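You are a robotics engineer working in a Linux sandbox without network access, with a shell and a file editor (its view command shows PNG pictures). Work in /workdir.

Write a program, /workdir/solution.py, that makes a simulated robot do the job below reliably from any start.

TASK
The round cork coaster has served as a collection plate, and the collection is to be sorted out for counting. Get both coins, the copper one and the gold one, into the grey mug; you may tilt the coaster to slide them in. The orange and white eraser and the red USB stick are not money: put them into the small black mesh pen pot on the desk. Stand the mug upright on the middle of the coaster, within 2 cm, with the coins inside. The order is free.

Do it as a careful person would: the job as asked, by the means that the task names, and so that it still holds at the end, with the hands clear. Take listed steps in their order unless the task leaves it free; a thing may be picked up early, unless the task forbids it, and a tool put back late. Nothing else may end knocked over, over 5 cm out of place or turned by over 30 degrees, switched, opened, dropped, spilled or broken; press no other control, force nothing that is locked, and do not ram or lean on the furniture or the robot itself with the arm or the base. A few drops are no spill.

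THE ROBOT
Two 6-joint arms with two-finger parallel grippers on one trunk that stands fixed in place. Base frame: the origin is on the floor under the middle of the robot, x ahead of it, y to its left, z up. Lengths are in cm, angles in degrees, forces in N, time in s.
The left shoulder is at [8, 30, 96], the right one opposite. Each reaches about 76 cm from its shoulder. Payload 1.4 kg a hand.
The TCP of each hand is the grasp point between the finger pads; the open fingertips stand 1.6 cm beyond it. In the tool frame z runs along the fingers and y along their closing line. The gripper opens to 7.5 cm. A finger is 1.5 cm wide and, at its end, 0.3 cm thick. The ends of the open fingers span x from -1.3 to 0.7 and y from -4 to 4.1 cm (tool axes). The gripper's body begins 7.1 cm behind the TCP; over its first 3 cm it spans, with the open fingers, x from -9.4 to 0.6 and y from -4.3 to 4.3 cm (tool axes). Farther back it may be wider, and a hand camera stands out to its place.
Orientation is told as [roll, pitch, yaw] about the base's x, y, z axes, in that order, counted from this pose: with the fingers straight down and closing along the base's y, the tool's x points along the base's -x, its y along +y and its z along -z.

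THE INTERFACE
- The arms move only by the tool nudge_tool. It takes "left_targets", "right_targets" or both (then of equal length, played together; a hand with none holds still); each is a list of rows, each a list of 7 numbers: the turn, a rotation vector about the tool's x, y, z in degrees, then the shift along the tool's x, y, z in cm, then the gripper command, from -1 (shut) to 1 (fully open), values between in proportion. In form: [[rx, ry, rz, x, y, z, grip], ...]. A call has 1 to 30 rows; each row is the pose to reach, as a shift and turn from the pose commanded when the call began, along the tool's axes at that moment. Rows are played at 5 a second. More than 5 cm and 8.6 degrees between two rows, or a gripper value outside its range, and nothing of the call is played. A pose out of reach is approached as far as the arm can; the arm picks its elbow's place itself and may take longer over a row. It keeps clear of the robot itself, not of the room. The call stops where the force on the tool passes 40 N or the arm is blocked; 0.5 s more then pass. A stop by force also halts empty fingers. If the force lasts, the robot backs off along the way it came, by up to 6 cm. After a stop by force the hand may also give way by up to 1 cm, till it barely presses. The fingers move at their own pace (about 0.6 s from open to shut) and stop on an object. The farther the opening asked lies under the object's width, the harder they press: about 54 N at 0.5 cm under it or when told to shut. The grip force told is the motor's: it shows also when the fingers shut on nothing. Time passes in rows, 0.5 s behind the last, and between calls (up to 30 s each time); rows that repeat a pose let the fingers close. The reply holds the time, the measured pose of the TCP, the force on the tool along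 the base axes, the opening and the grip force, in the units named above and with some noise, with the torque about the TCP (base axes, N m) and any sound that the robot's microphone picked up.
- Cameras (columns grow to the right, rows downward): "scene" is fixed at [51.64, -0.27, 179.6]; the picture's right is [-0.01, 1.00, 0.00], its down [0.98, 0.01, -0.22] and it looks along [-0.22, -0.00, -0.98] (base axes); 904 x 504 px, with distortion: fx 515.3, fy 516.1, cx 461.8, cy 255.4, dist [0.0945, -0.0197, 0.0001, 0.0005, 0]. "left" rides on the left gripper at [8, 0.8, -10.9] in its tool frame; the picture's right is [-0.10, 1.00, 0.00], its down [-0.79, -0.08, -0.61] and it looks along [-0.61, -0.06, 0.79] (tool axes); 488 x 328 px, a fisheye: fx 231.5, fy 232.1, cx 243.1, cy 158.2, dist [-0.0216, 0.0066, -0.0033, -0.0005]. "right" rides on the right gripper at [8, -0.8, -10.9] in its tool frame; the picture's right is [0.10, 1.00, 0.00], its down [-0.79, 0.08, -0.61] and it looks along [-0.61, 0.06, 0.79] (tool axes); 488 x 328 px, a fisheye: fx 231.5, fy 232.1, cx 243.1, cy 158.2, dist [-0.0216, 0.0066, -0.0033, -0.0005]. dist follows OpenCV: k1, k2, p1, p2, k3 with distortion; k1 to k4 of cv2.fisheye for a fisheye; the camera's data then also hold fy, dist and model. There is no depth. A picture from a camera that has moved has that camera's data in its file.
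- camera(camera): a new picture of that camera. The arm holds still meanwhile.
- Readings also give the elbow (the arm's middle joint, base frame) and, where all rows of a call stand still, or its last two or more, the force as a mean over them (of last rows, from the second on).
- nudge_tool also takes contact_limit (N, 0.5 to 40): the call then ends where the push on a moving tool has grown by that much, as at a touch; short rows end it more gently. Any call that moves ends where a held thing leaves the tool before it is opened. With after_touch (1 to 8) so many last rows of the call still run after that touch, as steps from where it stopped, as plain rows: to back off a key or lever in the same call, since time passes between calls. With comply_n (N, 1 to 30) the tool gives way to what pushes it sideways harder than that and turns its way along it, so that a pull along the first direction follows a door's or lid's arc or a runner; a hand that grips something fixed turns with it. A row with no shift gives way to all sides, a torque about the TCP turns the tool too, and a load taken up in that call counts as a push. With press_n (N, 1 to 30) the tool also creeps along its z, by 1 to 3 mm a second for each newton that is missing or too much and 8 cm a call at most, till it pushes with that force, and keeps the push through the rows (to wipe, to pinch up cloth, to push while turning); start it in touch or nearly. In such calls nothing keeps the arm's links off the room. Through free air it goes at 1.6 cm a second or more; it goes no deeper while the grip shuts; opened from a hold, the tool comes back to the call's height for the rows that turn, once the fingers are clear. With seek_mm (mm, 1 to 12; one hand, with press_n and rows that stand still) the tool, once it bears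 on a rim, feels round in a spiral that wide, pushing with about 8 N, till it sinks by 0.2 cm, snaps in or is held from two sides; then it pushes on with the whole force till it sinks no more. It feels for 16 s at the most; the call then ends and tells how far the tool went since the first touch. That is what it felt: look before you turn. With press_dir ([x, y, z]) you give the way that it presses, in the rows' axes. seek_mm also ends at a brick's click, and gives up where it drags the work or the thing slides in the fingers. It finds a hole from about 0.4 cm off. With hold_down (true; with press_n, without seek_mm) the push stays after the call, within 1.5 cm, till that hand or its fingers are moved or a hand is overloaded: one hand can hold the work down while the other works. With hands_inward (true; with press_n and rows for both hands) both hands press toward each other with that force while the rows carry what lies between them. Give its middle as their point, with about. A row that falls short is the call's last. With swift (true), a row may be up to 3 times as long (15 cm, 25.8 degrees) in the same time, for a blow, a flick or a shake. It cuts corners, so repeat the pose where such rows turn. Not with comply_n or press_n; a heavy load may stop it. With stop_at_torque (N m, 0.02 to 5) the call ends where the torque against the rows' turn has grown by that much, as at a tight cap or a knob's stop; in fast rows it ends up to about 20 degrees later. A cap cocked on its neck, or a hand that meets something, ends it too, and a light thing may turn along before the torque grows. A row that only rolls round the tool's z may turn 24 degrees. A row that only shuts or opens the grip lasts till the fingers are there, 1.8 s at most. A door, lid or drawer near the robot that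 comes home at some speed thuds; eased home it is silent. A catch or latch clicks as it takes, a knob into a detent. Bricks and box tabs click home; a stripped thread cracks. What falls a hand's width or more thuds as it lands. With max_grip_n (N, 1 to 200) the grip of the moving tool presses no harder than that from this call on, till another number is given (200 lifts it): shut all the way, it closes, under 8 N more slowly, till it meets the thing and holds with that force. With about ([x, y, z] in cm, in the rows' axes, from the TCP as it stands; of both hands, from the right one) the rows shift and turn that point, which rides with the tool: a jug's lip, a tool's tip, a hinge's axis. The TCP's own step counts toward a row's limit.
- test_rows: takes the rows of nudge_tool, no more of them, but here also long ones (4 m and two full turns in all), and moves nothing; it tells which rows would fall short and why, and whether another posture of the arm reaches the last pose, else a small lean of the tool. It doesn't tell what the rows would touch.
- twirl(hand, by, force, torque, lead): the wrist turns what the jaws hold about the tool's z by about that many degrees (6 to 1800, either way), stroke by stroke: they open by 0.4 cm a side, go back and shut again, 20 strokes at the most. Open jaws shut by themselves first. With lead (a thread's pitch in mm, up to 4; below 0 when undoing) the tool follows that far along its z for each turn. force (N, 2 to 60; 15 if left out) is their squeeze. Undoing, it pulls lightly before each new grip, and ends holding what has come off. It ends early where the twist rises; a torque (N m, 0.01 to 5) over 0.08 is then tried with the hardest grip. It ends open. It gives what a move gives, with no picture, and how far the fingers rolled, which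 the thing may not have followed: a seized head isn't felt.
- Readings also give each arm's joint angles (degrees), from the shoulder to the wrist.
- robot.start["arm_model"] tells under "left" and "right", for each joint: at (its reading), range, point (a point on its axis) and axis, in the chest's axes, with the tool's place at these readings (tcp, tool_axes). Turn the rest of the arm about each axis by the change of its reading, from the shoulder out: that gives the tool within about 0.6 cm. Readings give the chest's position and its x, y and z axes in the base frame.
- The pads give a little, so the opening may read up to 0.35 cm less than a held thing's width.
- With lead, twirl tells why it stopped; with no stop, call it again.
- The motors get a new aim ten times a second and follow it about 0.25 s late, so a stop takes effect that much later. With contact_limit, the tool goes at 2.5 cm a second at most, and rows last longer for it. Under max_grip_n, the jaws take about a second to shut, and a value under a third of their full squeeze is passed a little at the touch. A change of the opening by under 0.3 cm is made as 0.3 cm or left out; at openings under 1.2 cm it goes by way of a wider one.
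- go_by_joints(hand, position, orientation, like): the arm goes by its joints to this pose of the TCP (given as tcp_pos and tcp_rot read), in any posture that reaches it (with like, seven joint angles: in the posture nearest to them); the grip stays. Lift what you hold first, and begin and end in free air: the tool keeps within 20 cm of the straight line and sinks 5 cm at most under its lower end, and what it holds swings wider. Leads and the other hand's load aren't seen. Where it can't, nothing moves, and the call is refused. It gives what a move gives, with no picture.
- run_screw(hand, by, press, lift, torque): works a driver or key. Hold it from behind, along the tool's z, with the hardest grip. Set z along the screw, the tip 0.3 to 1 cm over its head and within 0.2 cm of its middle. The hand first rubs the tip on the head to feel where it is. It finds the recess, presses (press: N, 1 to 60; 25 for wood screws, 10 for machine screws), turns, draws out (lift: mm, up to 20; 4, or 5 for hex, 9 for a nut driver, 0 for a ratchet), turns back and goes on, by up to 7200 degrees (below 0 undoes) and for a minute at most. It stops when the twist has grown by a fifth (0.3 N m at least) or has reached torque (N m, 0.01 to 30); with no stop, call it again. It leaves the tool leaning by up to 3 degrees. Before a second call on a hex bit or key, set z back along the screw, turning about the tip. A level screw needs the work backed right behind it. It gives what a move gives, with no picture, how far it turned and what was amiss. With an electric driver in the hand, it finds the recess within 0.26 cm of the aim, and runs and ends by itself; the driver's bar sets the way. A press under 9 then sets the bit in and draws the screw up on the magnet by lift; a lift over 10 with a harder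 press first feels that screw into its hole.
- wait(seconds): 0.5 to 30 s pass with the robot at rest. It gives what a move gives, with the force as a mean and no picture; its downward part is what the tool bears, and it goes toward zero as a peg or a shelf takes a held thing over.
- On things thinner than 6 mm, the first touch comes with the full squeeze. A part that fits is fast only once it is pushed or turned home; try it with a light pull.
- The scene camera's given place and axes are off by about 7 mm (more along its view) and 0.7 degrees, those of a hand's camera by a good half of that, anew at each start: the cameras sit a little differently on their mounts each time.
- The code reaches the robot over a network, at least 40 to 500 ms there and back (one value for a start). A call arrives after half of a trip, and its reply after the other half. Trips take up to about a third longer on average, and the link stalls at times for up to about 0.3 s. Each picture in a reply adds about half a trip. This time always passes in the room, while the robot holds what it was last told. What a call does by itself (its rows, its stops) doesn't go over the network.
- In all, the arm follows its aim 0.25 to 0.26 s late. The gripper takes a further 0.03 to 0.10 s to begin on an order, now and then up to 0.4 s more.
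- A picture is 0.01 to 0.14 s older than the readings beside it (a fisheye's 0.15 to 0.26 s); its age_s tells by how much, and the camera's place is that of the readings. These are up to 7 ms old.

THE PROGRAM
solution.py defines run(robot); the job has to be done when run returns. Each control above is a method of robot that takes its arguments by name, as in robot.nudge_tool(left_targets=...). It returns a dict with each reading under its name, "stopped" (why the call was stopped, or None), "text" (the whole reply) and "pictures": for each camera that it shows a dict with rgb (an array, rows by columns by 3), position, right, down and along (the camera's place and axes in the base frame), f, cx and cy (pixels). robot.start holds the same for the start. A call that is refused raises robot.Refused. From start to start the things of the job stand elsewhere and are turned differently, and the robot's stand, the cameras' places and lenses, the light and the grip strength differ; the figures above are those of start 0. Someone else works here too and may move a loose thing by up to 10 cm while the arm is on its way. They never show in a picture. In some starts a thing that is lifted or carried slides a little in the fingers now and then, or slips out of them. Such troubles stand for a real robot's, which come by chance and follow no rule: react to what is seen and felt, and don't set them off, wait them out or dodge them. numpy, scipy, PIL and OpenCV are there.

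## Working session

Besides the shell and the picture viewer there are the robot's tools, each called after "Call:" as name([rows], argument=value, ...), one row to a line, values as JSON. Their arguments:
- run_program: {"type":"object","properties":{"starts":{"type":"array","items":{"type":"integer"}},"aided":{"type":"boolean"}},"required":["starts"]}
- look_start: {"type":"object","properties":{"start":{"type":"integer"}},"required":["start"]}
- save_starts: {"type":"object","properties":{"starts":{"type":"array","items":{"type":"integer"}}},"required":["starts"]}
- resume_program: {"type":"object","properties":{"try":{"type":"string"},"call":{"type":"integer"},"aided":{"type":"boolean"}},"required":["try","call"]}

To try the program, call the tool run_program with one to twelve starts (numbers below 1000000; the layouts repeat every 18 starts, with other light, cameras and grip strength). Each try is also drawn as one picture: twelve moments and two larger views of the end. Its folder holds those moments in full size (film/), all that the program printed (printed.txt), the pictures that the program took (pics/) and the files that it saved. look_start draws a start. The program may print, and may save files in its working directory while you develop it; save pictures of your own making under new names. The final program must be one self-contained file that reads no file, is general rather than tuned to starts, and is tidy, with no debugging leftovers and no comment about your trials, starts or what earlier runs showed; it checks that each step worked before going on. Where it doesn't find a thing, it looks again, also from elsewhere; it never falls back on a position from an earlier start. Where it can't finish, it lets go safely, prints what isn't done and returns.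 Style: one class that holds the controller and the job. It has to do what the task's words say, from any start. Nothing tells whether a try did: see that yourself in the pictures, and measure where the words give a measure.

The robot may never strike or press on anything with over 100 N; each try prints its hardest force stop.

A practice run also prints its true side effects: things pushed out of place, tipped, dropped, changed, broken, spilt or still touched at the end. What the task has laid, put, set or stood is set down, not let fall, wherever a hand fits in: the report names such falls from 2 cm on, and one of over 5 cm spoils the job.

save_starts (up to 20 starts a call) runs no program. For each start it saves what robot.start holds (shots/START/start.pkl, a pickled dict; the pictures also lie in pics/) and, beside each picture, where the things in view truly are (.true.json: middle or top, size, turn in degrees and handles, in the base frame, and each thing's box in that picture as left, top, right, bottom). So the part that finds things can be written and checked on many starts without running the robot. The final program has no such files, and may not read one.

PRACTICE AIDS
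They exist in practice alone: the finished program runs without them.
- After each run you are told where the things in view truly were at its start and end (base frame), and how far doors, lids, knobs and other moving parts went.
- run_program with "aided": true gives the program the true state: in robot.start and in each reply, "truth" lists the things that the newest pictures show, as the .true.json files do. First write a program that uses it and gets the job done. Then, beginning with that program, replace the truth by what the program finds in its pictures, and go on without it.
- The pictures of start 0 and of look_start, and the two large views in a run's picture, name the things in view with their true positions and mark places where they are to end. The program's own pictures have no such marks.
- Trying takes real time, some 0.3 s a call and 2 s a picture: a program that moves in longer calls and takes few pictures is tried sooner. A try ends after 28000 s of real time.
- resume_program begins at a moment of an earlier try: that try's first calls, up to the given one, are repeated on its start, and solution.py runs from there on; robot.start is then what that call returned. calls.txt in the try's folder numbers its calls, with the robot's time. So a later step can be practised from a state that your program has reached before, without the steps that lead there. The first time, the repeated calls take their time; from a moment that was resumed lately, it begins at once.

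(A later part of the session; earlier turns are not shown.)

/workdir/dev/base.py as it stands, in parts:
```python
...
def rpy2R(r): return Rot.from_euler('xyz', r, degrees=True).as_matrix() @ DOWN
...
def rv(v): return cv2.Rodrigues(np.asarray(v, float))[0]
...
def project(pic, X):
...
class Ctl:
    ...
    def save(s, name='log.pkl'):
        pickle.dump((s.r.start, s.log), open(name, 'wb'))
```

```bash
cd /workdir; ls -R runs | head -60; cat runs/002_start0/printed.txt | head -60; cat runs/002_start0/calls.txt
```

```text
runs:
002_start0

runs/002_start0:
calls.txt
film
film.png
log.pkl
pics
printed.txt
solution.py

runs/002_start0/film:
00_0s.png
01_7s.png
02_7s.png
03_7s.png
04_9s.png
05_9s.png
06_13s.png
07_13s.png
08_20s.png
09_26s.png
10_26s.png
11_27s.png

runs/002_start0/pics:
000_left.json
000_left.png
000_right.json
000_right.png
000_scene.json
000_scene.png
002_left.json
002_left.png
008_scene.json
008_scene.png
010_scene.json
010_scene.png
011_left.json
011_left.png
013_scene.json
013_scene.png
017_right.json
017_right.png
019_right.json
019_right.png
022_right.json
022_right.png
dict_keys(['stopped', 'text', 'clock', 'left_tcp_pos', 'left_tcp_rot', 'left_wrist_force', 'left_ft_torque', 'left_opening', 'left_gripper_force', 'left_joint angles', 'left_elbow', 'right_tcp_pos', 'right_tcp_rot', 'right_wrist_force', 'right_ft_torque', 'right_opening', 'right_gripper_force', 'right_joint angles', 'right_elbow', 'chest position', 'chest axes', 'truth', 'pictures', 'arm_model'])
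up left t 1.2 cmd [40. 30. 98.] err [-0.39  0.   -0.57] [-0.1  1.1 -0.3] F [-2.5, -1.2, -3.4] open 7.5 0.1 stop None []
clock: 1.2
left_tcp_pos: [39.61, 30.0, 97.43]
left_tcp_rot: [-0.1, 1.1, -0.3]
left_wrist_force: [-2.5, -1.2, -3.4]
left_ft_torque: [-0.01, -0.04, 0.0]
left_opening: 7.5
left_gripper_force: 0.1
left_joint angles: [0.0, 25.3, 0.0, 75.0, 80.8, 89.9, -0.3]
left_elbow: [19.31, 29.99, 119.9]
right_tcp_pos: [39.82, -30.24, 88.46]
right_tcp_rot: [-0.3, -0.3, 0.0]
right_wrist_force: [-0.4, -0.1, 0.0]
right_ft_torque: [0.01, 0.0, -0.01]
right_opening: 7.5
right_gripper_force: 0.0
right_joint angles: [-0.3, 26.7, 0.0, 93.2, 59.7, 90.3, -0.3]
right_elbow: [19.9, -30.1, 119.57]
left joints allow a turn about the tool's z of: [120.0, -120.0]
chest position: [-0.01, 0.01, 96.01]
chest axes: [[1.0, 0.0, 0.0], [0.0, 1.0, 0.0], [0.0, 0.0, 1.0]]
dict_keys(['stopped', 'text', 'clock', 'left_tcp_pos', 'left_tcp_rot', 'left_wrist_force', 'left_ft_torque', 'left_opening', 'left_gripper_force', 'left_joint angles', 'left_elbow', 'right_tcp_pos', 'right_tcp_rot', 'right_wrist_force', 'right_ft_torque', 'right_opening', 'right_gripper_force', 'right_joint angles', 'right_elbow', "left joints allow a turn about the tool's z of", 'chest position', 'chest axes', 'truth', 'pictures'])
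taken
dict_keys(['stopped', 'text', 'taken', 'truth', 'pictures'])
left hand would fall short: row 1, 2, 3 (row 1: joint 4 at its end (1 is at the shoulder); short by 5.2 cm and 0.0 degrees; no clear posture reaches the last pose from here)
dict_keys(['stopped', 'text', 'left hand would fall short', 'truth', 'pictures'])
clock: 2.7
left_tcp_pos: [39.62, 30.01, 97.45]
left_tcp_rot: [-0.1, 1.0, -0.3]
left_wrist_force: [0.3, -0.1, -2.8]
left_mean force: [-0.17, -0.4, -1.86]
left_ft_torque: [0.01, -0.04, -0.03]
left_opening: 7.5
left_gripper_force: 0.0
left_joint angles: [0.0, 25.3, 0.0, 75.0, 80.7, 89.9, -0.3]
left_elbow: [19.31, 29.99, 119.9]
right_tcp_pos: [39.82, -30.24, 88.46]
right_tcp_rot: [-0.3, -0.3, 0.0]
right_wrist_force: [0.5, -0.3, 1.4]
right_mean force: [-0.08, 0.09, 0.2]
right_ft_torque: [-0.02, 0.02, -0.01]
right_opening: 7.5
right_gripper_force: 0.1
right_joint angles: [-0.3, 26.7, 0.0, 93.2, 59.7, 90.3, -0.3]
right_elbow: [19.9, -30.1, 119.57]
chest position: [-0.01, 0.01, 96.01]
chest axes: [[1.0, 0.0, 0.0], [0.0, 1.0, 0.0], [0.0, 0.0, 1.0]]
up right t 4.0 cmd [ 40. -30.  98.] err [-0.17 -0.12 -0.46] [ 0.1  0.6 -0. ] F [-2.3, -0.4, -3.2] open 7.5 0.1 stop None []
show left t 7.2 cmd [ 52.   8. 112.] err [-0.1   0.2   0.88] [-0.3 -0.4  0.1] F [1.9, -0.7, 2.4] open 7.5 0.0 stop None []
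shut left t 9.3 cmd [ 52.   8. 112.] err [-0.09  0.09  0.79] [-0.2 -0.6  0.1] F [-1.3, 0.5, 1.0] open 0.0 40.6 stop None []
side left t 13.0 cmd [ 52.   8. 112.] err [-0.04  0.16  0.5 ] [-0.3 -0.4  0.1] F [0.2, 0.3, 1.9] open 0.0 41.2 stop None []
vert left t 16.9 cmd [42.  6. 98.] err [2.55 0.46 3.81] [ 12.8 -21.1 -24.7] F [3.6, -3.5, 2.8] open 2.2 0.0 stop None []
look right t 20.1 cmd [ 38. -14. 106.] err [ 0.28 -0.22 -0.25] [-0.4  1.1 -0.6] F [2.1, -0.7, 0.8] open 7.5 0.0 stop None []
vert left t 23.6 cmd [42.  6. 98.] err [2.6  0.54 3.06] [ 13.  -19.8 -23.9] F [2.1, -1.7, 0.7] open 2.2 0.0 stop None []
vert left t 26.3 cmd [42.  6. 98.] err [2.64 0.64 3.04] [ 13.  -19.8 -23.8] F [-1.7, 1.3, -0.9] open 7.5 0.0 stop None []
1 1.2 s nudge_tool
2 1.4 s camera
3 1.6 s test_rows
4 2.7 s wait
5 4.0 s nudge_tool
6 7.2 s nudge_tool
7 7.3 s camera
8 9.3 s nudge_tool
9 9.4 s camera
10 9.7 s camera
11 13.0 s nudge_tool
12 13.1 s camera
13 16.9 s nudge_tool
14 20.1 s nudge_tool
15 20.3 s camera
16 23.6 s nudge_tool
17 23.7 s camera
18 26.3 s nudge_tool
19 26.4 s camera
```

View /workdir/runs/002_start0/film.png

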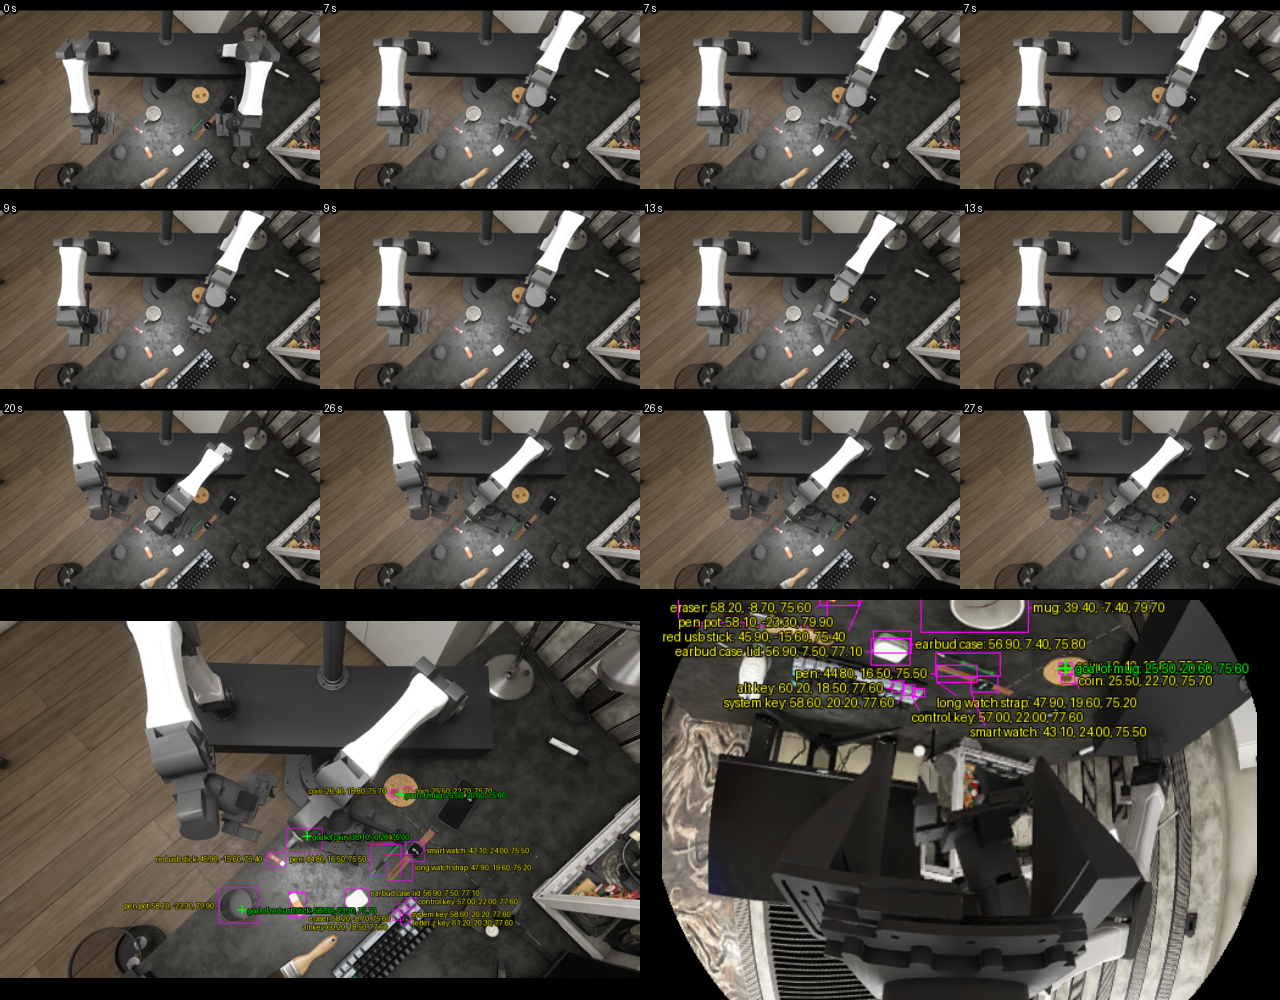

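```bash
cd /workdir; cat > dev/v1.py <<'E'
import sys; sys.path.insert(0,'dev')
from base import *
from PIL import Image
st,log=pickle.load(open('runs/002_start0/log.pkl','rb'))
ims=[]
last=None
for tag,h,p,R,r in log:
    if p is not None: last=r; 
    if tag=='vert': print(r['text'][:900]); continue
    if h=='scene':
        pic=r['pictures']['scene']; P=np.array(last['left_tcp_pos']); Rm=rpy2R(last['left_tcp_rot'])
        uv=project(pic,P); x,y=int(uv[0])-60,int(uv[1])-110
        im=cv2.resize((255*(pic['rgb'][y:y+150,x:x+160]/255.)**.6).astype(np.uint8),None,fx=4,fy=4,interpolation=cv2.INTER_CUBIC)
        for pt,col in [((0,0,0),(255,0,0)),((0,0,1.6),(0,255,0)),((0.6,0,-7.1),(0,0,255)),((-9.4,0,-7.1),(0,0,255)),((8,.8,-10.9),(255,255,0))]:
            u=(project(pic,P+Rm@np.array(pt))-[x,y]+.5)*4; cv2.circle(im,tuple(int(a) for a in u),3,col,-1)
        ims.append(im)
Image.fromarray(np.hstack(ims)).save('dev/v.png')
E
python3 dev/v1.py
```

```text
clock: 16.9
left_tcp_pos: [44.55, 6.46, 101.81]
left_tcp_rot: [17.5, -17.4, -27.8]
left_wrist_force: [3.6, -3.5, 2.8]
left_ft_torque: [0.04, -0.06, -0.03]
left_opening: 2.2
left_gripper_force: 0.0
left_joint angles: [37.8, 44.8, 0.0, 33.9, 87.3, 110.3, 10.2]
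left_elbow: [22.3, 17.41, 114.73]
left hand out of reach, approached as far as the arm can: row 15 (row 15: joint 4 at its end (1 is at the shoulder); short by 0.7 cm and 7.0 degrees)
right_tcp_pos: [39.85, -30.05, 97.62]
right_tcp_rot: [0.0, 0.6, 0.1]
right_wrist_force: [1.6, 0.4, 0.3]
right_ft_torque: [0.04, -0.04, -0.01]
right_opening: 7.5
right_gripper_force: 0.0
right_joint angles: [-0.1, 25.4, 0.0, 74.4, 80.8, 90.0, -0.2]
right_elbow: [19.31, -30.02, 119.89]
left joints allow a turn about the tool's z of: [130.0, -110.0]
chest position: [-0.01, 0.01, 96.01]
chest axes: [[1.0, 0.0, 0.0], [0.0, 1.0, 0.0], [0.0, 0.0, 1.0]]
clock: 23.6
left_tcp_pos: [44.6, 6.54, 101.06]
left_tcp_rot: [17.0, 16.5, -111.8]
left_wrist_force: [2.1, -1.7, 0.7]
left_ft_torque: [-0.06, 0.04, 0.09]
left_opening: 2.2
left_gripper_force: 0.0
left_joint angles: [44.0, 33.7, 0.0, 60.0, 75.8, 111.2, -72.3]
left_elbow: [18.02, 18.41, 118.0]
right_tcp_pos: [38.26, -14.22, 105.77]
right_tcp_rot: [1.2, -44.3, 73.5]
right_wrist_force: [2.7, -1.2, 2.6]
right_ft_torque: [-0.04, 0.04, -0.09]
right_opening: 7.5
right_gripper_force: 0.1
right_joint angles: [14.1, 2.8, 0.0, 89.4, 62.6, 52.3, -51.2]
right_elbow: [9.2, -29.21, 122.4]
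left joints allow a turn about the tool's z of: [40.0, -200.0]
chest position: [-0.01, 0.01, 96.01]
chest axes: [[1.0, 0.0, 0.0], [0.0, 1.0, 0.0], [0.0, 0.0, 1.0]]
clock: 26.3
left_tcp_pos: [44.64, 6.64, 101.04]
left_tcp_rot: [17.0, 16.5, -111.7]
left_wrist_force: [-1.7, 1.3, -0.9]
left_mean force: [-1.97, 2.73, -1.45]
left_ft_torque: [-0.02, -0.02, -0.05]
left_opening: 7.5
left_gripper_force: 0.0
left_joint angles: [43.8, 33.8, 0.0, 60.0, 75.8, 111.2, -72.3]
left_elbow: [18.02, 18.39, 117.91]
right_tcp_pos: [38.25, -14.21, 105.77]
right_tcp_rot: [1.2, -44.3, 73.5]
right_wrist_force: [2.4, -0.9, 0.4]
right_mean force: [2.79, -0.2, 1.07]
right_ft_torque: [-0.03, 0.06, -0.03]
right_opening: 7.5
right_gripper_force: 0.1
right_joint angles: [14.1, 2.8, 0.0, 89.4, 62.6, 52.3, -51.2]
right_elbow: [9.2, -29.21, 122.4]
left joints allow a turn about the tool's z of: [40.0, -200.0]
chest position: [-0.01, 0.01, 96.01]
chest axes: [[1.0, 0.0, 0.0], [0.0, 1.0, 0.0], [0.0, 0.0, 1.0]]
```

View /workdir/dev/v.png

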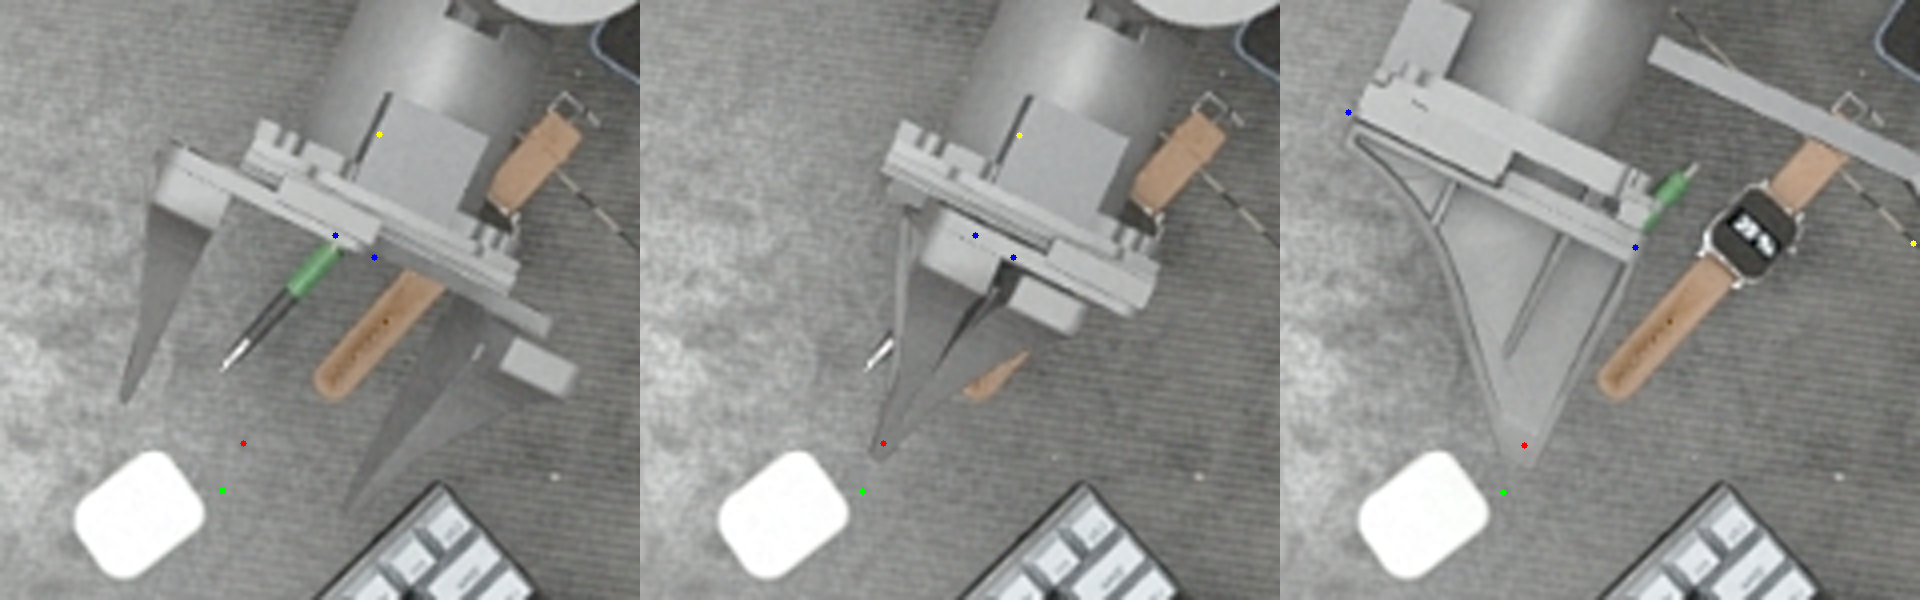

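```bash
cd /workdir; cat > dev/truecam.py <<'E'
import sys,json,itertools; sys.path.insert(0,'/workdir/dev')
from base import *
def corners(t):
    c=np.array(t['centre']); s=np.array(t['size'])
    if t['name']=='red usb stick': s=s[::-1]; 
    R=Rot.from_euler('z',t['yaw'],degrees=True).as_matrix()
    return np.array([c+R@(s*np.array(k)/2) for k in itertools.product((-1,1),repeat=3)])
def moved(pic,x):
    R=rv(np.radians(x[3:])); q=dict(pic); q['position']=pic['position']+x[:3]
    for k in ('right','down','along'): q[k]=R@pic[k]
    return q
def solve(pic,things):
    H,W=pic['rgb'].shape[:2]
    T=[t for t in things if 'size' in t and 'centre' in t and t.get('tilt',0) in (0,90) and 'box' in t and t['name'] not in('desk lamp',)]
    def res(x):
        q=moved(pic,x); r=[]
        for t in T:
            u=project(q,corners(t)); b=np.r_[u.min(0),u.max(0)]; B=np.array(t['box'],float)
            ok=np.array([B[0]>0,B[1]>0,B[2]<W-1,B[3]<H-1])
            r+=list((b-B)[ok])
        return np.r_[r,x[:3]*.05,x[3:]*.02]
    o=least_squares(res,np.zeros(6),loss='soft_l1')
    return o.x,o.fun[:-6]
if __name__=='__main__':
  for s in range(18):
    d=pickle.load(open(f'shots/{s}/start.pkl','rb'))
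    for c in ('scene','left','right'):
        th=json.load(open(f'shots/{s}/pics/000_{c}.true.json'))['things']
        x,r=solve(d['pictures'][c],th)
        extra=''
        if c!='scene':
            P=np.array(d[c+'_tcp_pos']); extra=(x[:3]+(rv(np.radians(x[3:]))-np.eye(3))@(P-d['pictures'][c]['position'])).round(2)
        print(s,c,x.round(2),len(r),np.abs(r).mean().round(2),np.median(np.abs(r)).round(2),'tcp',extra)
E
python3 dev/truecam.py
```

```text
0 scene [-1.28 -0.15  2.67 -0.31 -1.52  0.09] 40 3.23 1.87 tcp 
0 left [-1.25 -0.8  -0.62  0.9  -2.83 -0.15] 35 3.51 1.92 tcp [-0.72 -0.66 -0.23]
0 right [ 0.11  0.29  4.29 -4.71  3.44 -2.79] 17 5.55 1.4 tcp [-0.55 -1.01  3.82]
1 scene [ 10.67 -12.93   3.1    7.18   5.36  -0.88] 36 4.88 3.62 tcp 
1 left [-0.76 -0.22  0.07 -0.31 -1.26  2.54] 32 4.2 2.12 tcp [-0.49  0.09  0.26]
1 right [-1.21  0.78  0.79 -2.12 -0.62 -2.6 ] 18 4.31 1.32 tcp [-1.07  0.    0.86]
2 scene [ 4.46 -1.58  1.69  1.05  2.31  0.09] 48 3.72 2.21 tcp 
2 left [-1.19 -0.93  0.66  0.66 -2.42  2.87] 46 5.31 2.48 tcp [-0.71 -0.4   1.  ]
2 right [-2.6  -0.32 -0.25 -2.55 -2.72  0.89] 43 4.59 2.8 tcp [-2.12 -0.65  0.1 ]
3 scene [ 2.62 -0.72  1.64 -0.29  2.06  0.04] 40 3.95 1.25 tcp 
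3 left [-1.38  0.55  0.52 -0.09 -3.38 -2.93] 34 6.53 2.21 tcp [-0.8   0.1   1.01]
3 right [-0.91  0.48 -0.05  0.69 -3.22 -2.69] 27 4.19 1.84 tcp [-0.27  0.23  0.42]
4 scene [21.1  -2.23  6.68 -0.09 13.17 -0.26] 40 2.89 1.21 tcp 
4 left [-1.42 -1.13  0.58 -0.25 -1.04  4.88] 34 5.23 1.65 tcp [-1.19 -0.48  0.73]
4 right [-2.55 -0.12  4.92 -5.26  3.71 -3.4 ] 27 4.79 3.25 tcp [-3.28 -1.61  4.42]
5 scene [ 4.9  -8.74  6.39  4.81  2.98 -0.16] 31 4.42 2.94 tcp 
5 left [-1.51  0.87 -1.71 -1.01 -4.27 -1.95] 34 3.65 2.74 tcp [-0.74  0.4  -1.08]
5 right [-1.08  0.3   0.21 -2.65 -0.6  -1.26] 21 5.05 1.49 tcp [-0.96 -0.39  0.28]
6 scene [15.04  8.17  2.91 -4.27  9.38  0.49] 40 4.23 3.02 tcp 
6 left [-1.85 -0.02 -0.94  0.1  -2.59  0.71] 35 4.39 2.81 tcp [-1.35  0.1  -0.56]
6 right [-0.55 -0.49  1.27 -0.41 -0.48 -1.7 ] 22 7.04 1.2 tcp [-0.44 -0.81  1.33]
7 scene [ 0.31  3.13  1.79 -1.62 -0.13 -0.28] 39 3.17 1.86 tcp 
7 left [-0.82 -0.28  0.3  -0.43 -0.28  1.62] 37 5.71 2.32 tcp [-0.75 -0.14  0.35]
7 right [-1.43 -0.85 -0.12 -0.69 -2.33  2.07] 26 5.14 3.33 tcp [-1.02 -0.68  0.2 ]
8 scene [  4.23 -16.72   3.52   9.25   2.84  -0.02] 34 5.86 2.7 tcp 
8 left [-0.97 -0.36  0.18 -0.32 -1.27  0.5 ] 34 5.85 1.31 tcp [-0.72 -0.35  0.37]
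8 right [-0.72  0.2   0.95 -0.14  0.4  -4.95] 34 4.09 1.66 tcp [-0.76 -0.52  0.89]
9 scene [ -1.13 -12.4    2.85   5.9   -0.7    1.01] 32 4.89 3.16 tcp 
9 left [-0.61 -0.71 -0.17 -1.02 -2.16 -1.71] 23 1.4 1.11 tcp [-0.23 -1.14  0.16]
9 right [ 0.12 -0.21  1.11  2.79  2.21 -4.9 ] 31 5.66 1.47 tcp [-0.24 -0.35  0.84]
10 scene [ 3.9  -0.12 -0.33  0.37  2.27  0.83] 40 3.61 2.47 tcp 
10 left [-2.86 -2.23 -0.49  4.2  -6.65 -0.34] 32 3.97 2.34 tcp [-1.65 -1.51  0.48]
10 right [-2.51  0.12  0.05  1.21 -4.62 -3.67] 28 6.34 1.66 tcp [-1.6  -0.19  0.74]
11 scene [ 8.13 -0.82  4.96 -1.22  4.11  0.14] 32 3.49 1.93 tcp 
11 left [ 0.49 -0.19  1.75  2.48  5.5   1.44] 30 3.01 1.92 tcp [-0.58  0.49  1.01]
11 right [ 2.41 -1.84  1.32  3.25  6.22 -4.58] 19 5.32 1.35 tcp [ 1.24 -1.79  0.56]
12 scene [ 5.75  5.07  4.24 -4.1   3.19  0.55] 32 3.45 2.47 tcp 
12 left [-0.3  -0.91  1.14  1.04  0.08  0.16] 28 2.86 1.45 tcp [-0.32 -0.69  1.11]
12 right [-1.04 -0.06  0.76 -1.7   0.26  1.03] 26 2.02 1.2 tcp [-1.1  -0.25  0.7 ]
13 scene [12.45 -1.57  1.17  0.77  7.05  0.3 ] 35 3.32 1.8 tcp 
13 left [-1.21 -0.07 -0.74  0.42 -2.48  0.11] 33 4.18 3.33 tcp [-0.74  0.03 -0.39]
13 right [-0.37 -0.87  2.38 -1.71  4.24  1.4 ] 25 6.5 1.3 tcp [-1.22 -1.02  1.79]
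14 scene [ 3.75  3.88  0.93 -2.32  2.28  0.49] 36 2.35 1.18 tcp 
14 left [-2.48 -1.06 -0.43  0.03 -4.02  4.61] 35 6.6 2.67 tcp [-1.69 -0.38  0.16]
14 right [ 0.11 -1.78  1.65  0.11 -2.9   2.66] 26 5.78 2.04 tcp [ 0.61 -1.38  2.07]
15 scene [14.98  0.17  3.01 -1.1   8.27  0.16] 40 6.75 2.81 tcp 
15 left [-2.27 -0.16  1.72  2.09 -0.77 -0.33] 34 6.12 3.06 tcp [-2.13  0.19  1.81]
15 right [ 0.29 -0.87 -0.02  1.43  2.01  1.93] 30 5.83 1.56 tcp [-0.13 -0.33 -0.27]
16 scene [  9.31 -21.25   4.35  12.02   4.48  -0.1 ] 35 4.71 2.8 tcp 
16 left [-3.86 -2.13  0.36  3.3  -5.34  3.64] 33 5.53 3.49 tcp [-2.86 -0.97  1.15]
16 right [-0.2  -0.8   0.18  0.36 -0.17  1.56] 24 4.8 0.88 tcp [-0.19 -0.51  0.21]
17 scene [ 2.45  6.12  4.89 -4.18  1.98 -0.95] 43 4.19 2.71 tcp 
17 left [-1.91 -0.54 -1.08 -1.18 -4.94  3.25] 40 5.45 1.97 tcp [-0.96 -0.28 -0.33]
17 right [-1.05 -0.92  0.6   0.16 -0.02 -0.19] 33 6.21 2.19 tcp [-1.05 -0.91  0.61]
```

```bash
cd /workdir; cat > dev/t2.py <<'E'
from truecam import *
for s in (0,2,7):
    d=pickle.load(open(f'shots/{s}/start.pkl','rb'))
    th=json.load(open(f'shots/{s}/pics/000_scene.true.json'))['things']
    for t in th:
        if 'size' in t and 'centre' in t:
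            C=corners(t); u=project(d['pictures']['scene'],C); b=np.r_[u.min(0),u.max(0)]
            A=np.array(list(itertools.product(*zip(C.min(0),C.max(0))))); u=project(d['pictures']['scene'],A); a=np.r_[u.min(0),u.max(0)]
            print(s,t['name'],(np.array(t['box'])-b).round(1),(np.array(t['box'])-a).round(1))
E
PYTHONPATH=dev python3 dev/t2.py
```

```text
Traceback (most recent call last):
  File "/workdir/dev/t2.py", line 1, in <module>
    from truecam import *
  File "/workdir/dev/truecam.py", line 2, in <module>
    from base import *
  File "/workdir/dev/base.py", line 1, in <module>
    import numpy as np, cv2, pickle, time
ModuleNotFoundError: No module named 'cv2'
```

```bash
cd /workdir; echo $PYTHONPATH; python3 dev/t2.py
```

```text
0 coin [ 3.9 -4.9  1.6 -7.5] [ 3.9 -4.8  1.5 -7.6]
0 mug [ 17.5   1.7  -6.1 -23.1] [ 18.9   2.1  -6.4 -23.5]
0 coin [ 3.1 -4.9  0.6 -6.4] [ 3.1 -4.8  0.5 -6.5]
0 eraser [ 2.3 -7.6  1.4 -9.7] [ 3.4 -7.6  0.7 -9.8]
0 pen pot [ 12.2  -2.1  -4.9 -18.8] [ 14.4  -2.1  -6.  -19. ]
0 red usb stick [ 2.7 -5.4  7.5 -7.4] [ 3.  -5.4  7.3 -7.5]
0 smart watch [ 2.6 -5.3 -0.1 -6.5] [ 3.2 -5.1 -1.  -6.8]
0 blue phone [  3.6  -4.   -0.7 -11.4] [  6.8  -3.7  -6.1 -12. ]
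0 pen [ 4.  -4.7 -0.8 -8.7] [ 4.9 -4.  -3.1 -9.5]
0 coaster [  6.7  -2.3  -2.6 -10.2] [  6.9  -2.   -3.1 -10.7]
2 coin [ 5.5  7.  -0.2  1.7] [ 5.6  7.4 -0.3  1.3]
2 mug [3.6 5.6 0.5 0.9] [3.6 5.6 0.5 0.9]
2 coin [ 5.   6.6 -0.7  1.5] [ 5.   7.  -0.8  1.1]
2 eraser [3.3 3.7 2.8 2.2] [5.2 4.4 0.7 1.6]
2 pen pot [13.1 13.7 -6.5 -6.3] [ 15.9  16.1 -10.7  -8.3]
2 red usb stick [ 9.  -8.9 -2.2  9.4] [ 9.2 -8.8 -2.5  9.4]
2 coaster [16.  16.7 -9.9 -9.2] [ 16.1  18.2 -10.6 -11. ]
2 pen [3.1 5.4 1.4 1.8] [3.1 5.5 1.3 1.8]
2 paint brush [2.1 9.9 3.2 2.1] [ 3.9 17.8  0.4 -5.4]
2 mouse dock plug [7.9 2.2 4.9 6.7] [7.9 2.2 4.9 6.7]
2 smart watch [0.3 4.3 5.5 2.8] [0.3 4.3 5.5 2.8]
2 blue phone [3.4 4.2 1.5 4.6] [4.  4.4 1.4 4.3]
7 coin [ 0.6  5.6 -3.9  2.1] [ 4.3  9.3 -7.5 -1.6]
7 mug [-0.4  4.7 -3.8  1.3] [ 25.   42.2 -29.3 -33.8]
7 coin [ 1.2  5.9 -4.2  0.6] [ 4.9  9.6 -7.8 -3.1]
7 eraser [-2.8  4.4 -4.   2.9] [-2.5  5.4 -4.3  1.9]
7 pen pot [  5.3  11.8 -13.4  -7.5] [ 13.   20.3 -22.  -16.2]
7 red usb stick [  4.4 -11.6  -8.2   9.3] [  9.4   0.2 -13.2  -2.7]
7 blue phone [-1.6  5.6 -3.5  4.8] [ 17.4  43.7 -21.8 -33.1]
7 smart watch [-4.8  3.3  0.6  4.8] [  6.7  16.5 -10.7  -8.3]
7 charging stand [11.5 72.5 -6.3  3.7] [ 39.  106.1 -30.2 -25.3]
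7 pen [-1.8  5.  -3.8  2.8] [  1.9  48.7  -7.5 -40.7]
```

```bash
cd /workdir; python3 - <<'E'
import re
s=open('dev/truecam.py').read()
a=s.index('def corners'); b=s.index('def moved')
s=s[:a]+'''A=np.linspace(0,2*np.pi,48,endpoint=False)
def cyl(c,r,z0,z1,r0=None):
    r0=r if r0 is None else r0
    return np.vstack([np.c_[c[0]+rr*np.cos(A),c[1]+rr*np.sin(A),np.full(48,z)] for z,rr in ((z0,r0),(z1,r))])
def corners(t):
    c=np.array(t['centre']); s=np.array(t['size']); yaw=t['yaw']; n=t['name']
    if n in('coin','coaster','pen pot'): return cyl(c,s[0]/2,c[2]-s[2]/2,c[2]+s[2]/2)
    R=Rot.from_euler('z',yaw,degrees=True).as_matrix()
    if n=='mug':
        m=c-R@[1.9,0,0]
        return np.vstack([cyl(m,3.9,c[2]-4.75,c[2]+4.75)]+[c+R@[5.8,y,z] for y in(-.5,.5) for z in(0,2)])
    if n=='red usb stick': s=np.array([1.8,4.2,.8])
    return np.array([c+R@(s*np.array(k)/2) for k in itertools.product((-1,1),repeat=3)])
NAMES=('coin','coaster','pen pot','mug','red usb stick','eraser','pen')
'''+s[b:]
s=s.replace("t['name'] not in('desk lamp',)","t['name'] in NAMES")
open('dev/truecam.py','w').write(s)
E
python3 dev/t2.py | head -32 | cut -c1-60;  python3 dev/truecam.py
```

```text
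0 coin [ 2.7 -6.   2.8 -6.5] [ 2.8 -5.9  2.6 -6.5]
0 mug [ 3.2 -6.8  1.8 -8.9] [  5.1  -6.5   1.5 -11.2]
0 coin [ 1.8 -5.9  1.9 -5.4] [ 2.  -5.8  1.7 -5.5]
0 eraser [ 2.3 -7.6  1.4 -9.7] [ 3.4 -7.6  0.7 -9.8]
0 pen pot [ 3.  -9.8  3.  -9.8] [ 5.1 -9.8  1.8 -9.9]
0 red usb stick [ 3.4 -6.6  6.7 -6.2] [ 4.1 -6.6  6.2 -6.3]
0 smart watch [ 2.6 -5.3 -0.1 -6.5] [ 3.2 -5.1 -1.  -6.8]
0 blue phone [  3.6  -4.   -0.7 -11.4] [  6.8  -3.7  -6.1 -1
0 pen [ 4.  -4.7 -0.8 -8.7] [ 4.9 -4.  -3.1 -9.5]
0 coaster [ 1.9 -6.4  2.8 -6. ] [ 2.4 -6.3  1.7 -6.2]
2 coin [2.4 3.9 2.9 4.8] [2.5 4.3 2.8 4.5]
2 mug [2.6 3.  2.6 2.2] [3.6 5.6 0.5 0.9]
2 coin [1.9 3.5 2.4 4.6] [1.9 3.9 2.3 4.2]
2 eraser [3.3 3.7 2.8 2.2] [5.2 4.4 0.7 1.6]
2 pen pot [2.9 2.7 4.8 3.9] [4.7 4.2 2.3 2.6]
2 red usb stick [ 2.7 -2.6  4.   3.2] [ 2.8 -2.5  3.9  3. ]
2 coaster [3.1 4.1 2.9 3.9] [3.3 5.5 2.3 2.3]
2 pen [3.1 5.4 1.4 1.8] [3.1 5.5 1.3 1.8]
2 paint brush [2.1 9.9 3.2 2.1] [ 3.9 17.8  0.4 -5.4]
2 mouse dock plug [7.9 2.2 4.9 6.7] [7.9 2.2 4.9 6.7]
2 smart watch [0.3 4.3 5.5 2.8] [0.3 4.3 5.5 2.8]
2 blue phone [3.4 4.2 1.5 4.6] [4.  4.4 1.4 4.3]
7 coin [-2.   3.  -1.3  4.7] [ 1.1  6.1 -4.4  1.5]
7 mug [-1.7  3.5 -2.4  3.3] [  9.4  23.2  -6.1 -15.4]
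7 coin [-1.4  3.4 -1.6  3.2] [ 1.7  6.5 -4.7  0. ]
7 eraser [-2.8  4.4 -4.   2.9] [-2.5  5.4 -4.3  1.9]
7 pen pot [-4.2  1.6 -2.6  2.8] [  6.3  13.  -14.5  -8.8]
7 red usb stick [-2.3 -4.8 -1.4  2.3] [  9.4   0.3 -13.2  -2
7 blue phone [-1.6  5.6 -3.5  4.8] [ 17.4  43.7 -21.8 -33.1]
7 smart watch [-4.8  3.3  0.6  4.8] [  6.7  16.5 -10.7  -8.3
7 charging stand [11.5 72.5 -6.3  3.7] [ 39.  106.1 -30.2 -2
7 pen [-1.8  5.  -3.8  2.8] [  1.9  48.7  -7.5 -40.7]
0 scene [ 0.26  0.68  0.7  -0.57 -0.67  0.42] 32 0.83 0.58 tcp 
0 left [-1.4  -0.65 -0.15  0.68 -1.99  0.09] 28 4.24 2.27 tcp [-1.03 -0.51  0.13]
0 right [-1.76  1.94  0.29 -3.44 -2.19 -3.8 ] 14 2.53 0.81 tcp [-1.33  0.74  0.6 ]
1 scene [ 0.72 -0.16 -0.37  0.4   0.04 -0.65] 32 1.01 0.65 tcp 
1 left [-2.36 -1.34  0.    1.24 -3.5   3.94] 25 5.03 3.21 tcp [-1.68 -0.53  0.51]
1 right [-0.65  1.65 -2.7  -1.4  -4.74 -1.18] 15 1.98 0.87 tcp [ 0.25  1.21 -2.02]
2 scene [-0.22  0.03 -0.46  0.26 -0.48 -0.14] 32 0.76 0.53 tcp 
2 left [-0.09 -0.38 -0.89 -0.76 -3.    1.79] 31 3.15 0.88 tcp [ 0.5  -0.27 -0.45]
2 right [-2.44  0.9   0.54 -3.26 -2.15 -0.01] 27 2.22 0.99 tcp [-2.05  0.31  0.81]
3 scene [-0.83 -0.22  0.49 -0.53  0.18 -0.05] 28 0.83 0.45 tcp 
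3 left [-0.92 -0.24 -2.05 -2.61 -2.94 -2.43] 23 3.92 2.18 tcp [-0.42 -1.08 -1.56]
3 right [-1.89  3.84  2.24 -4.8  -2.57 -5.42] 20 2.61 1.92 tcp [-1.41  2.16  2.61]
4 scene [ 0.54 -0.27  1.19 -0.71  1.41 -0.43] 32 0.84 0.61 tcp 
4 left [-2.99 -3.6   0.03  3.23 -4.82  5.73] 27 4.08 2.67 tcp [-2.11 -2.16  0.75]
4 right [-1.01  0.08  4.47 -4.55  5.32 -2.98] 24 4.83 3.04 tcp [-2.06 -1.22  3.76]
5 scene [ 1.9   2.16  1.93 -1.26  1.2  -0.69] 28 0.93 0.46 tcp 
5 left [-1.69  1.11 -1.72 -0.94 -4.78 -2.46] 27 3.86 3.12 tcp [-0.84  0.57 -1.01]
5 right [-1.8   2.66 -0.21 -4.07 -1.54 -3.19] 18 3.65 0.94 tcp [-1.5   1.43  0.  ]
6 scene [ 1.51  1.05  0.13 -0.39  2.12  0.77] 32 1.07 0.67 tcp 
6 left [-1.17  0.01 -0.02  0.16 -0.62  0.6 ] 28 4.55 3.02 tcp [-1.05  0.12  0.07]
6 right [-0.53  0.23  0.69 -0.98 -1.46 -1.19] 19 6.39 1.46 tcp [-0.24 -0.13  0.88]
7 scene [-0.56  0.33  0.42 -0.08 -0.6  -0.38] 28 0.77 0.42 tcp 
7 left [ 0.57 -0.61 -0.58 -1.73  1.1   0.63] 26 3.27 3.18 tcp [ 0.37 -0.85 -0.71]
7 right [-1.16 -1.65 -1.28  1.5  -2.94  3.04] 23 4.29 3.38 tcp [-0.66 -0.93 -0.83]
8 scene [ 1.58  0.44 -0.59 -0.62  1.52  0.26] 28 1.02 0.49 tcp 
8 left [-1.45 -1.81 -0.57  0.11 -1.54  1.64] 23 2.5 1.0 tcp [-1.15 -1.55 -0.35]
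8 right [-1.63  0.91  0.31 -0.27 -1.19 -6.12] 28 3.2 2.03 tcp [-1.37 -0.02  0.48]
9 scene [ 1.89 -1.09  0.21  0.65  0.75  0.59] 28 1.82 0.72 tcp 
9 left [-2.22 -4.55 -2.21 -0.42 -6.   -0.79] 15 1.66 1.21 tcp [-1.14 -4.75 -1.3 ]
9 right [-1.71  0.06  0.26  2.52 -2.05 -4.9 ] 23 7.52 2.44 tcp [-1.27 -0.18  0.59]
10 scene [-0.2   0.24 -1.15  0.22 -0.07  0.65] 32 0.96 0.6 tcp 
10 left [-3.12 -2.18 -0.35  4.05 -6.58 -0.32] 25 4.38 2.68 tcp [-1.92 -1.49  0.61]
10 right [-0.73  0.22 -1.8   2.81 -4.79 -1.48] 25 5.8 1.87 tcp [ 0.19  0.53 -1.05]
11 scene [ 1.01 -0.35  0.48 -1.14 -0.16 -0.15] 28 0.88 0.59 tcp 
11 left [-0.08 -0.1   1.27  1.76  5.02  2.06] 26 3.06 2.49 tcp [-1.06  0.52  0.59]
11 right [ 1.02 -1.15 -0.34  3.11  1.52 -3.94] 19 3.98 1.34 tcp [ 0.78 -1.09 -0.5 ]
12 scene [-1.85 -0.83  0.93 -0.56 -1.21  0.5 ] 28 0.98 0.47 tcp 
12 left [-0.3  -0.4  -1.03 -2.25 -0.15 -0.1 ] 24 2.95 2.56 tcp [-0.27 -0.84 -0.96]
12 right [-0.55  0.32 -0.82 -0.51  0.04  1.41] 23 1.75 1.53 tcp [-0.58  0.42 -0.83]
13 scene [-2.52  0.62 -1.63 -0.36 -1.35  0.14] 28 1.07 0.91 tcp 
13 left [-0.95  0.18  1.87  2.34 -0.52 -0.09] 26 4.0 2.23 tcp [-0.86  0.61  1.92]
13 right [-0.75 -0.29  2.38 -2.06  4.32  0.71] 22 5.04 1.07 tcp [-1.6  -0.6   1.79]
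14 scene [-0.32 -0.41 -0.94  0.02  0.08  0.44] 28 0.61 0.31 tcp 
14 left [-0.68  0.76  0.39 -1.52 -0.08  3.23] 24 4.04 2.29 tcp [-0.62  0.92  0.42]
14 right [-2.12  1.86  0.61 -0.69 -2.2  -2.33] 16 5.38 1.66 tcp [-1.68  1.4   0.92]
15 scene [ 2.76 -0.57  0.28 -0.73  1.43  0.53] 28 0.9 0.62 tcp 
15 left [-1.57 -0.04 -0.15 -0.08 -0.13 -0.95] 23 3.33 2.59 tcp [-1.56 -0.19 -0.13]
15 right [-0.3  -0.23 -0.23  0.69  0.92  1.54] 27 5.52 1.4 tcp [-0.5   0.11 -0.35]
16 scene [ 2.02  2.47  0.09 -1.1   0.59  0.09] 28 1.13 0.9 tcp 
16 left [-1.52 -1.68  2.72  4.15  0.01  2.16] 22 3.79 1.38 tcp [-1.51 -0.58  2.7 ]
16 right [-0.65 -0.7  -0.99  1.4  -1.83  1.69] 18 3.93 1.24 tcp [-0.33 -0.19 -0.71]
17 scene [-0.34 -1.53  0.6   0.12  0.17 -0.35] 32 0.95 0.46 tcp 
17 left [-1.29  0.13 -1.64 -3.31 -3.08  3.14] 29 3.72 3.02 tcp [-0.66 -0.03 -1.14]
17 right [-2.61 -1.15 -0.43  1.09 -2.24 -0.87] 26 6.12 3.83 tcp [-2.18 -1.07 -0.09]
```

```bash
cd /workdir; python3 - <<'E'
s=open('dev/truecam.py').read()
s=s.replace("u=project(q,corners(t)); b=np.r_[u.min(0),u.max(0)];","b,far=boxof(q,corners(t));")
s=s.replace("ok=np.array([B[0]>0,B[1]>0,B[2]<W-1,B[3]<H-1])","ok=np.array([B[0]>0,B[1]>0,B[2]<W-1,B[3]<H-1])&(not boxof(pic,corners(t))[1])")
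s=s.replace("def solve","""def boxof(q,C):
    M=np.array([q['right'],q['down'],q['along']]); d=(C-q['position'])@M.T
    a=d[:,:2]/np.maximum(d[:,2:],.5); lo,hi=a.min(0),a.max(0)
    K=np.array([[x,y,1] for x in np.linspace(lo[0],hi[0],NS) for y in np.linspace(lo[1],hi[1],NS)])
    u=project(q,K@M+q['position'])
    return np.r_[u.min(0),u.max(0)],np.abs(a).max()>1.6
NS=2
def solve""")
s=s.replace("('scene','left','right')","('left','right')")
open('dev/truecam.py','w').write(s)
E
python3 dev/truecam.py
```

```text
0 left [-0.28 -0.63  0.54  1.15 -0.85 -0.8 ] 18 1.53 0.89 tcp [-0.12 -0.52  0.64]
0 right [ -1.13   7.13   3.08 -14.63   0.61  -7.28] 8 2.12 0.49 tcp [-1.39  3.33  3.29]
1 left [-0.69 -2.42  2.51  5.33 -1.86  2.06] 14 2.95 0.58 tcp [-0.33 -1.12  2.75]
1 right [-0.9   1.12 -3.13 -0.93 -5.59 -0.72] 12 1.69 0.48 tcp [ 0.14  0.84 -2.3 ]
2 left [-0.56 -0.49 -0.94 -0.52 -3.73  2.14] 28 3.47 0.85 tcp [ 0.17 -0.28 -0.4 ]
2 right [-3.09  1.36  0.97 -4.9  -3.12 -0.09] 16 1.77 1.17 tcp [-2.53  0.46  1.37]
3 left [-2.14  1.67  2.36  1.79 -4.28 -4.27] 8 0.84 0.53 tcp [-1.42  1.37  2.96]
3 right [-2.89  0.68 -2.37  0.42 -9.13 -2.15] 12 1.7 0.37 tcp [-1.21  0.43 -0.97]
4 left [-0.15 -0.54  1.63 -0.31  1.33  4.11] 27 2.44 0.69 tcp [-0.37 -0.03  1.45]
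4 right [-3.14  1.69  2.55 -4.73  1.77 -5.33] 12 2.85 1.37 tcp [-3.49  0.04  2.31]
5 left [-0.57  1.23 -0.51 -0.39 -2.84 -2.95] 20 1.68 0.63 tcp [-0.08  0.73 -0.1 ]
5 right [-3.55  1.96 -1.31 -6.26 -7.27 -1.1 ] 12 4.04 1.15 tcp [-2.23  0.66 -0.21]
6 left [-1.56 -0.95  0.47  2.81 -2.6   0.34] 11 1.45 0.88 tcp [-1.07 -0.37  0.83]
6 right [-2.42  2.01 -2.64 -3.21 -8.58 -1.65] 12 3.45 0.84 tcp [-0.86  1.17 -1.35]
7 left [-2.23  0.37  5.12  4.52 -0.53  0.92] 8 0.73 0.27 tcp [-2.13  1.36  5.17]
7 right [-1.8   1.86 -1.66 -4.06 -4.08 -1.38] 8 0.64 0.49 tcp [-1.03  0.9  -1.08]
8 left [ 0.28  1.29 -0.75 -3.17  1.19 -0.07] 16 1.05 0.41 tcp [ 0.05  0.67 -0.86]
8 right [-0.79  0.73  1.04 -0.72  0.46 -5.58] 24 1.4 0.75 tcp [-0.85 -0.2   0.97]
9 left [0. 0. 0. 0. 0. 0.] 0 nan nan tcp [0. 0. 0.]
9 right [ 0.84  0.37  0.87  1.92  3.35 -5.18] 15 1.09 0.89 tcp [0.24 0.04 0.44]
10 left [-0.97 -0.76  0.37  2.17 -3.07 -1.27] 18 1.22 0.29 tcp [-0.4  -0.54  0.78]
10 right [ -2.73   2.94  -3.84  -1.24 -10.92  -3.67] 12 3.65 0.93 tcp [-0.74  2.14 -2.16]
11 left [-1.24 -1.35  1.64  4.63  2.1   2.19] 15 1.28 0.44 tcp [-1.64 -0.16  1.34]
11 right [-0.72 -0.15  0.77  0.75 -0.38 -5.43] 12 1.0 0.72 tcp [-0.6  -0.78  0.83]
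12 left [ 0.49  0.71 -0.03 -2.03  0.59 -1.27] 24 1.48 0.68 tcp [ 0.35  0.15 -0.07]
12 right [-1.5   0.03 -0.52 -0.72 -1.18  0.83] 8 0.58 0.55 tcp [-1.28  0.01 -0.36]
13 left [-1.47 -0.67 -0.06  1.99 -3.03  0.39] 19 1.22 0.48 tcp [-0.9  -0.24  0.36]
13 right [-0.92  0.13  5.28 -4.77  5.92  0.42] 12 8.22 0.8 tcp [-2.1  -0.76  4.49]
14 left [ 0.93  0.58  0.1  -2.03  1.92  3.09] 15 2.1 1.15 tcp [ 0.6   0.62 -0.13]
14 right [ -8.     3.98  -4.2   -1.16 -12.4   -6.11] 8 1.96 1.17 tcp [-5.81  2.81 -2.23]
15 left [-2.08  0.29  5.49  5.63  0.61 -1.69] 8 1.05 0.58 tcp [-2.21  1.13  5.38]
15 right [-0.2  -0.04  0.19  0.56  1.71  0.88] 16 1.86 0.64 tcp [-0.54  0.19 -0.04]
16 left [-0.48 -0.76  0.72  1.48  0.31  1.48] 15 1.32 0.37 tcp [-0.53 -0.27  0.66]
16 right [-2.45  1.17 -3.34 -1.95 -8.36  1.2 ] 12 4.42 0.96 tcp [-0.96  1.01 -2.08]
17 left [-1.   -0.07 -0.24 -1.25 -2.88  2.86] 26 1.59 0.93 tcp [-0.42  0.11  0.19]
17 right [ -5.03   0.23  -4.08  -3.74 -11.2    0.97] 12 5.21 3.46 tcp [-3.06 -0.28 -2.35]/workdir/dev/truecam.py:49: RuntimeWarning: Mean of empty slice.
  print(s,c,x.round(2),len(r),np.abs(r).mean().round(2),np.median(np.abs(r)).round(2),'tcp',extra)
numpy/_core/_methods.py:144: RuntimeWarning: invalid value encountered in scalar divide
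  ret = ret.dtype.type(ret / rcount)
numpy/_core/fromnumeric.py:3860: RuntimeWarning: Mean of empty slice.
  return _methods._mean(a, axis=axis, dtype=dtype,
```

```bash
cd /workdir; cat >> dev/base.py <<'E'

def rays(pic, uv):
    uv = np.asarray(uv, float).reshape(-1, 1, 2)
    K = np.array([[pic['f'], 0, pic['cx']], [0, pic['fy'], pic['cy']], [0, 0, 1.]])
    if pic['model'] == 'fisheye':
        a = (uv[:, 0] - [pic['cx'], pic['cy']]) / [pic['f'], pic['fy']]; rd = np.linalg.norm(a, axis=1) + 1e-9; th = rd.copy(); k = pic['dist']
        for _ in range(10):
            t2 = th * th; th = rd / (1 + t2 * (k[0] + t2 * (k[1] + t2 * (k[2] + t2 * k[3]))))
        d = np.c_[a * (np.sin(th) / rd)[:, None], np.cos(th)]
    else:
        a = cv2.undistortPoints(uv, K, np.array(pic['dist'], float))[:, 0]; d = np.c_[a, np.ones(len(a))]
    d = d @ np.array([pic['right'], pic['down'], pic['along']])
    return d / np.linalg.norm(d, axis=1)[:, None]

def topview(pic, z, x0, x1, y0, y1, res):
    X, Y = np.meshgrid(np.arange(x0, x1, res), np.arange(y0, y1, res), indexing='ij')
    uv = project(pic, np.stack([X, Y, np.full_like(X, z)], -1)).astype(np.float32)
    return cv2.remap(pic['rgb'], uv[..., 0], uv[..., 1], cv2.INTER_LINEAR)
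E
cat > dev/t3.py <<'E'
from base import *
obs={'FR':[(0,249,173),(13,609,24),(8,471,39),(5,501,40),(16,453,21)],'BR':[(0,252,58),(13,767,55),(8,554,-100),(5,646,15),(9,480,70),(15,828,374),(12,23,451)],'FRb':[(8,471,63),(0,249,183),(16,455,45)]}
for k,o in obs.items():
    A=np.zeros((3,3));b=np.zeros(3); L=[]
    for s,u,v in o:
        if v<0: continue
        p=pickle.load(open(f'shots/{s}/start.pkl','rb'))['pictures']['scene']; d=rays(p,[u,v])[0]
        M=np.eye(3)-np.outer(d,d); A+=M; b+=M@p['position']; L.append((M,p['position']))
    X=np.linalg.solve(A,b); print(k,X,[np.linalg.norm(M@(X-c)).round(1) for M,c in L])
E
python3 dev/t3.py
```

```text
FR [ 17.08890262 -40.24692412  88.8843806 ] [np.float64(1.3), np.float64(1.0), np.float64(1.3), np.float64(1.5), np.float64(1.4)]
BR [ -7.63255449 -41.74368831  86.56023978] [np.float64(1.2), np.float64(1.3), np.float64(2.2), np.float64(1.1), np.float64(1.2), np.float64(1.3)]
FRb [ 13.86415203 -45.55015713  75.59188441] [np.float64(1.1), np.float64(1.0), np.float64(0.7)]
```

Call:
save_starts(starts=[18,19,20,21,22,23,24,25,26,27,28,29,30,31,32,33,34,35])

```text
shots/18: start.pkl, pics/000_scene.true.json, pics/000_right.true.json, pics/000_left.true.json
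shots/19: start.pkl, pics/000_scene.true.json, pics/000_right.true.json, pics/000_left.true.json
shots/20: start.pkl, pics/000_scene.true.json, pics/000_right.true.json, pics/000_left.true.json
shots/21: start.pkl, pics/000_scene.true.json, pics/000_right.true.json, pics/000_left.true.json
shots/22: start.pkl, pics/000_scene.true.json, pics/000_right.true.json, pics/000_left.true.json
shots/23: start.pkl, pics/000_scene.true.json, pics/000_right.true.json, pics/000_left.true.json
shots/24: start.pkl, pics/000_scene.true.json, pics/000_right.true.json, pics/000_left.true.json
shots/25: start.pkl, pics/000_scene.true.json, pics/000_right.true.json, pics/000_left.true.json
shots/26: start.pkl, pics/000_scene.true.json, pics/000_right.true.json, pics/000_left.true.json
shots/27: start.pkl, pics/000_scene.true.json, pics/000_right.true.json, pics/000_left.true.json
shots/28: start.pkl, pics/000_scene.true.json, pics/000_right.true.json, pics/000_left.true.json
shots/29: start.pkl, pics/000_scene.true.json, pics/000_right.true.json, pics/000_left.true.json
shots/30: start.pkl, pics/000_scene.true.json, pics/000_right.true.json, pics/000_left.true.json
shots/31: start.pkl, pics/000_scene.true.json, pics/000_right.true.json, pics/000_left.true.json
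shots/32: start.pkl, pics/000_scene.true.json, pics/000_right.true.json, pics/000_left.true.json
shots/33: start.pkl, pics/000_scene.true.json, pics/000_right.true.json, pics/000_left.true.json
shots/34: start.pkl, pics/000_scene.true.json, pics/000_right.true.json, pics/000_left.true.json
shots/35: start.pkl, pics/000_scene.true.json, pics/000_right.true.json, pics/000_left.true.json
```

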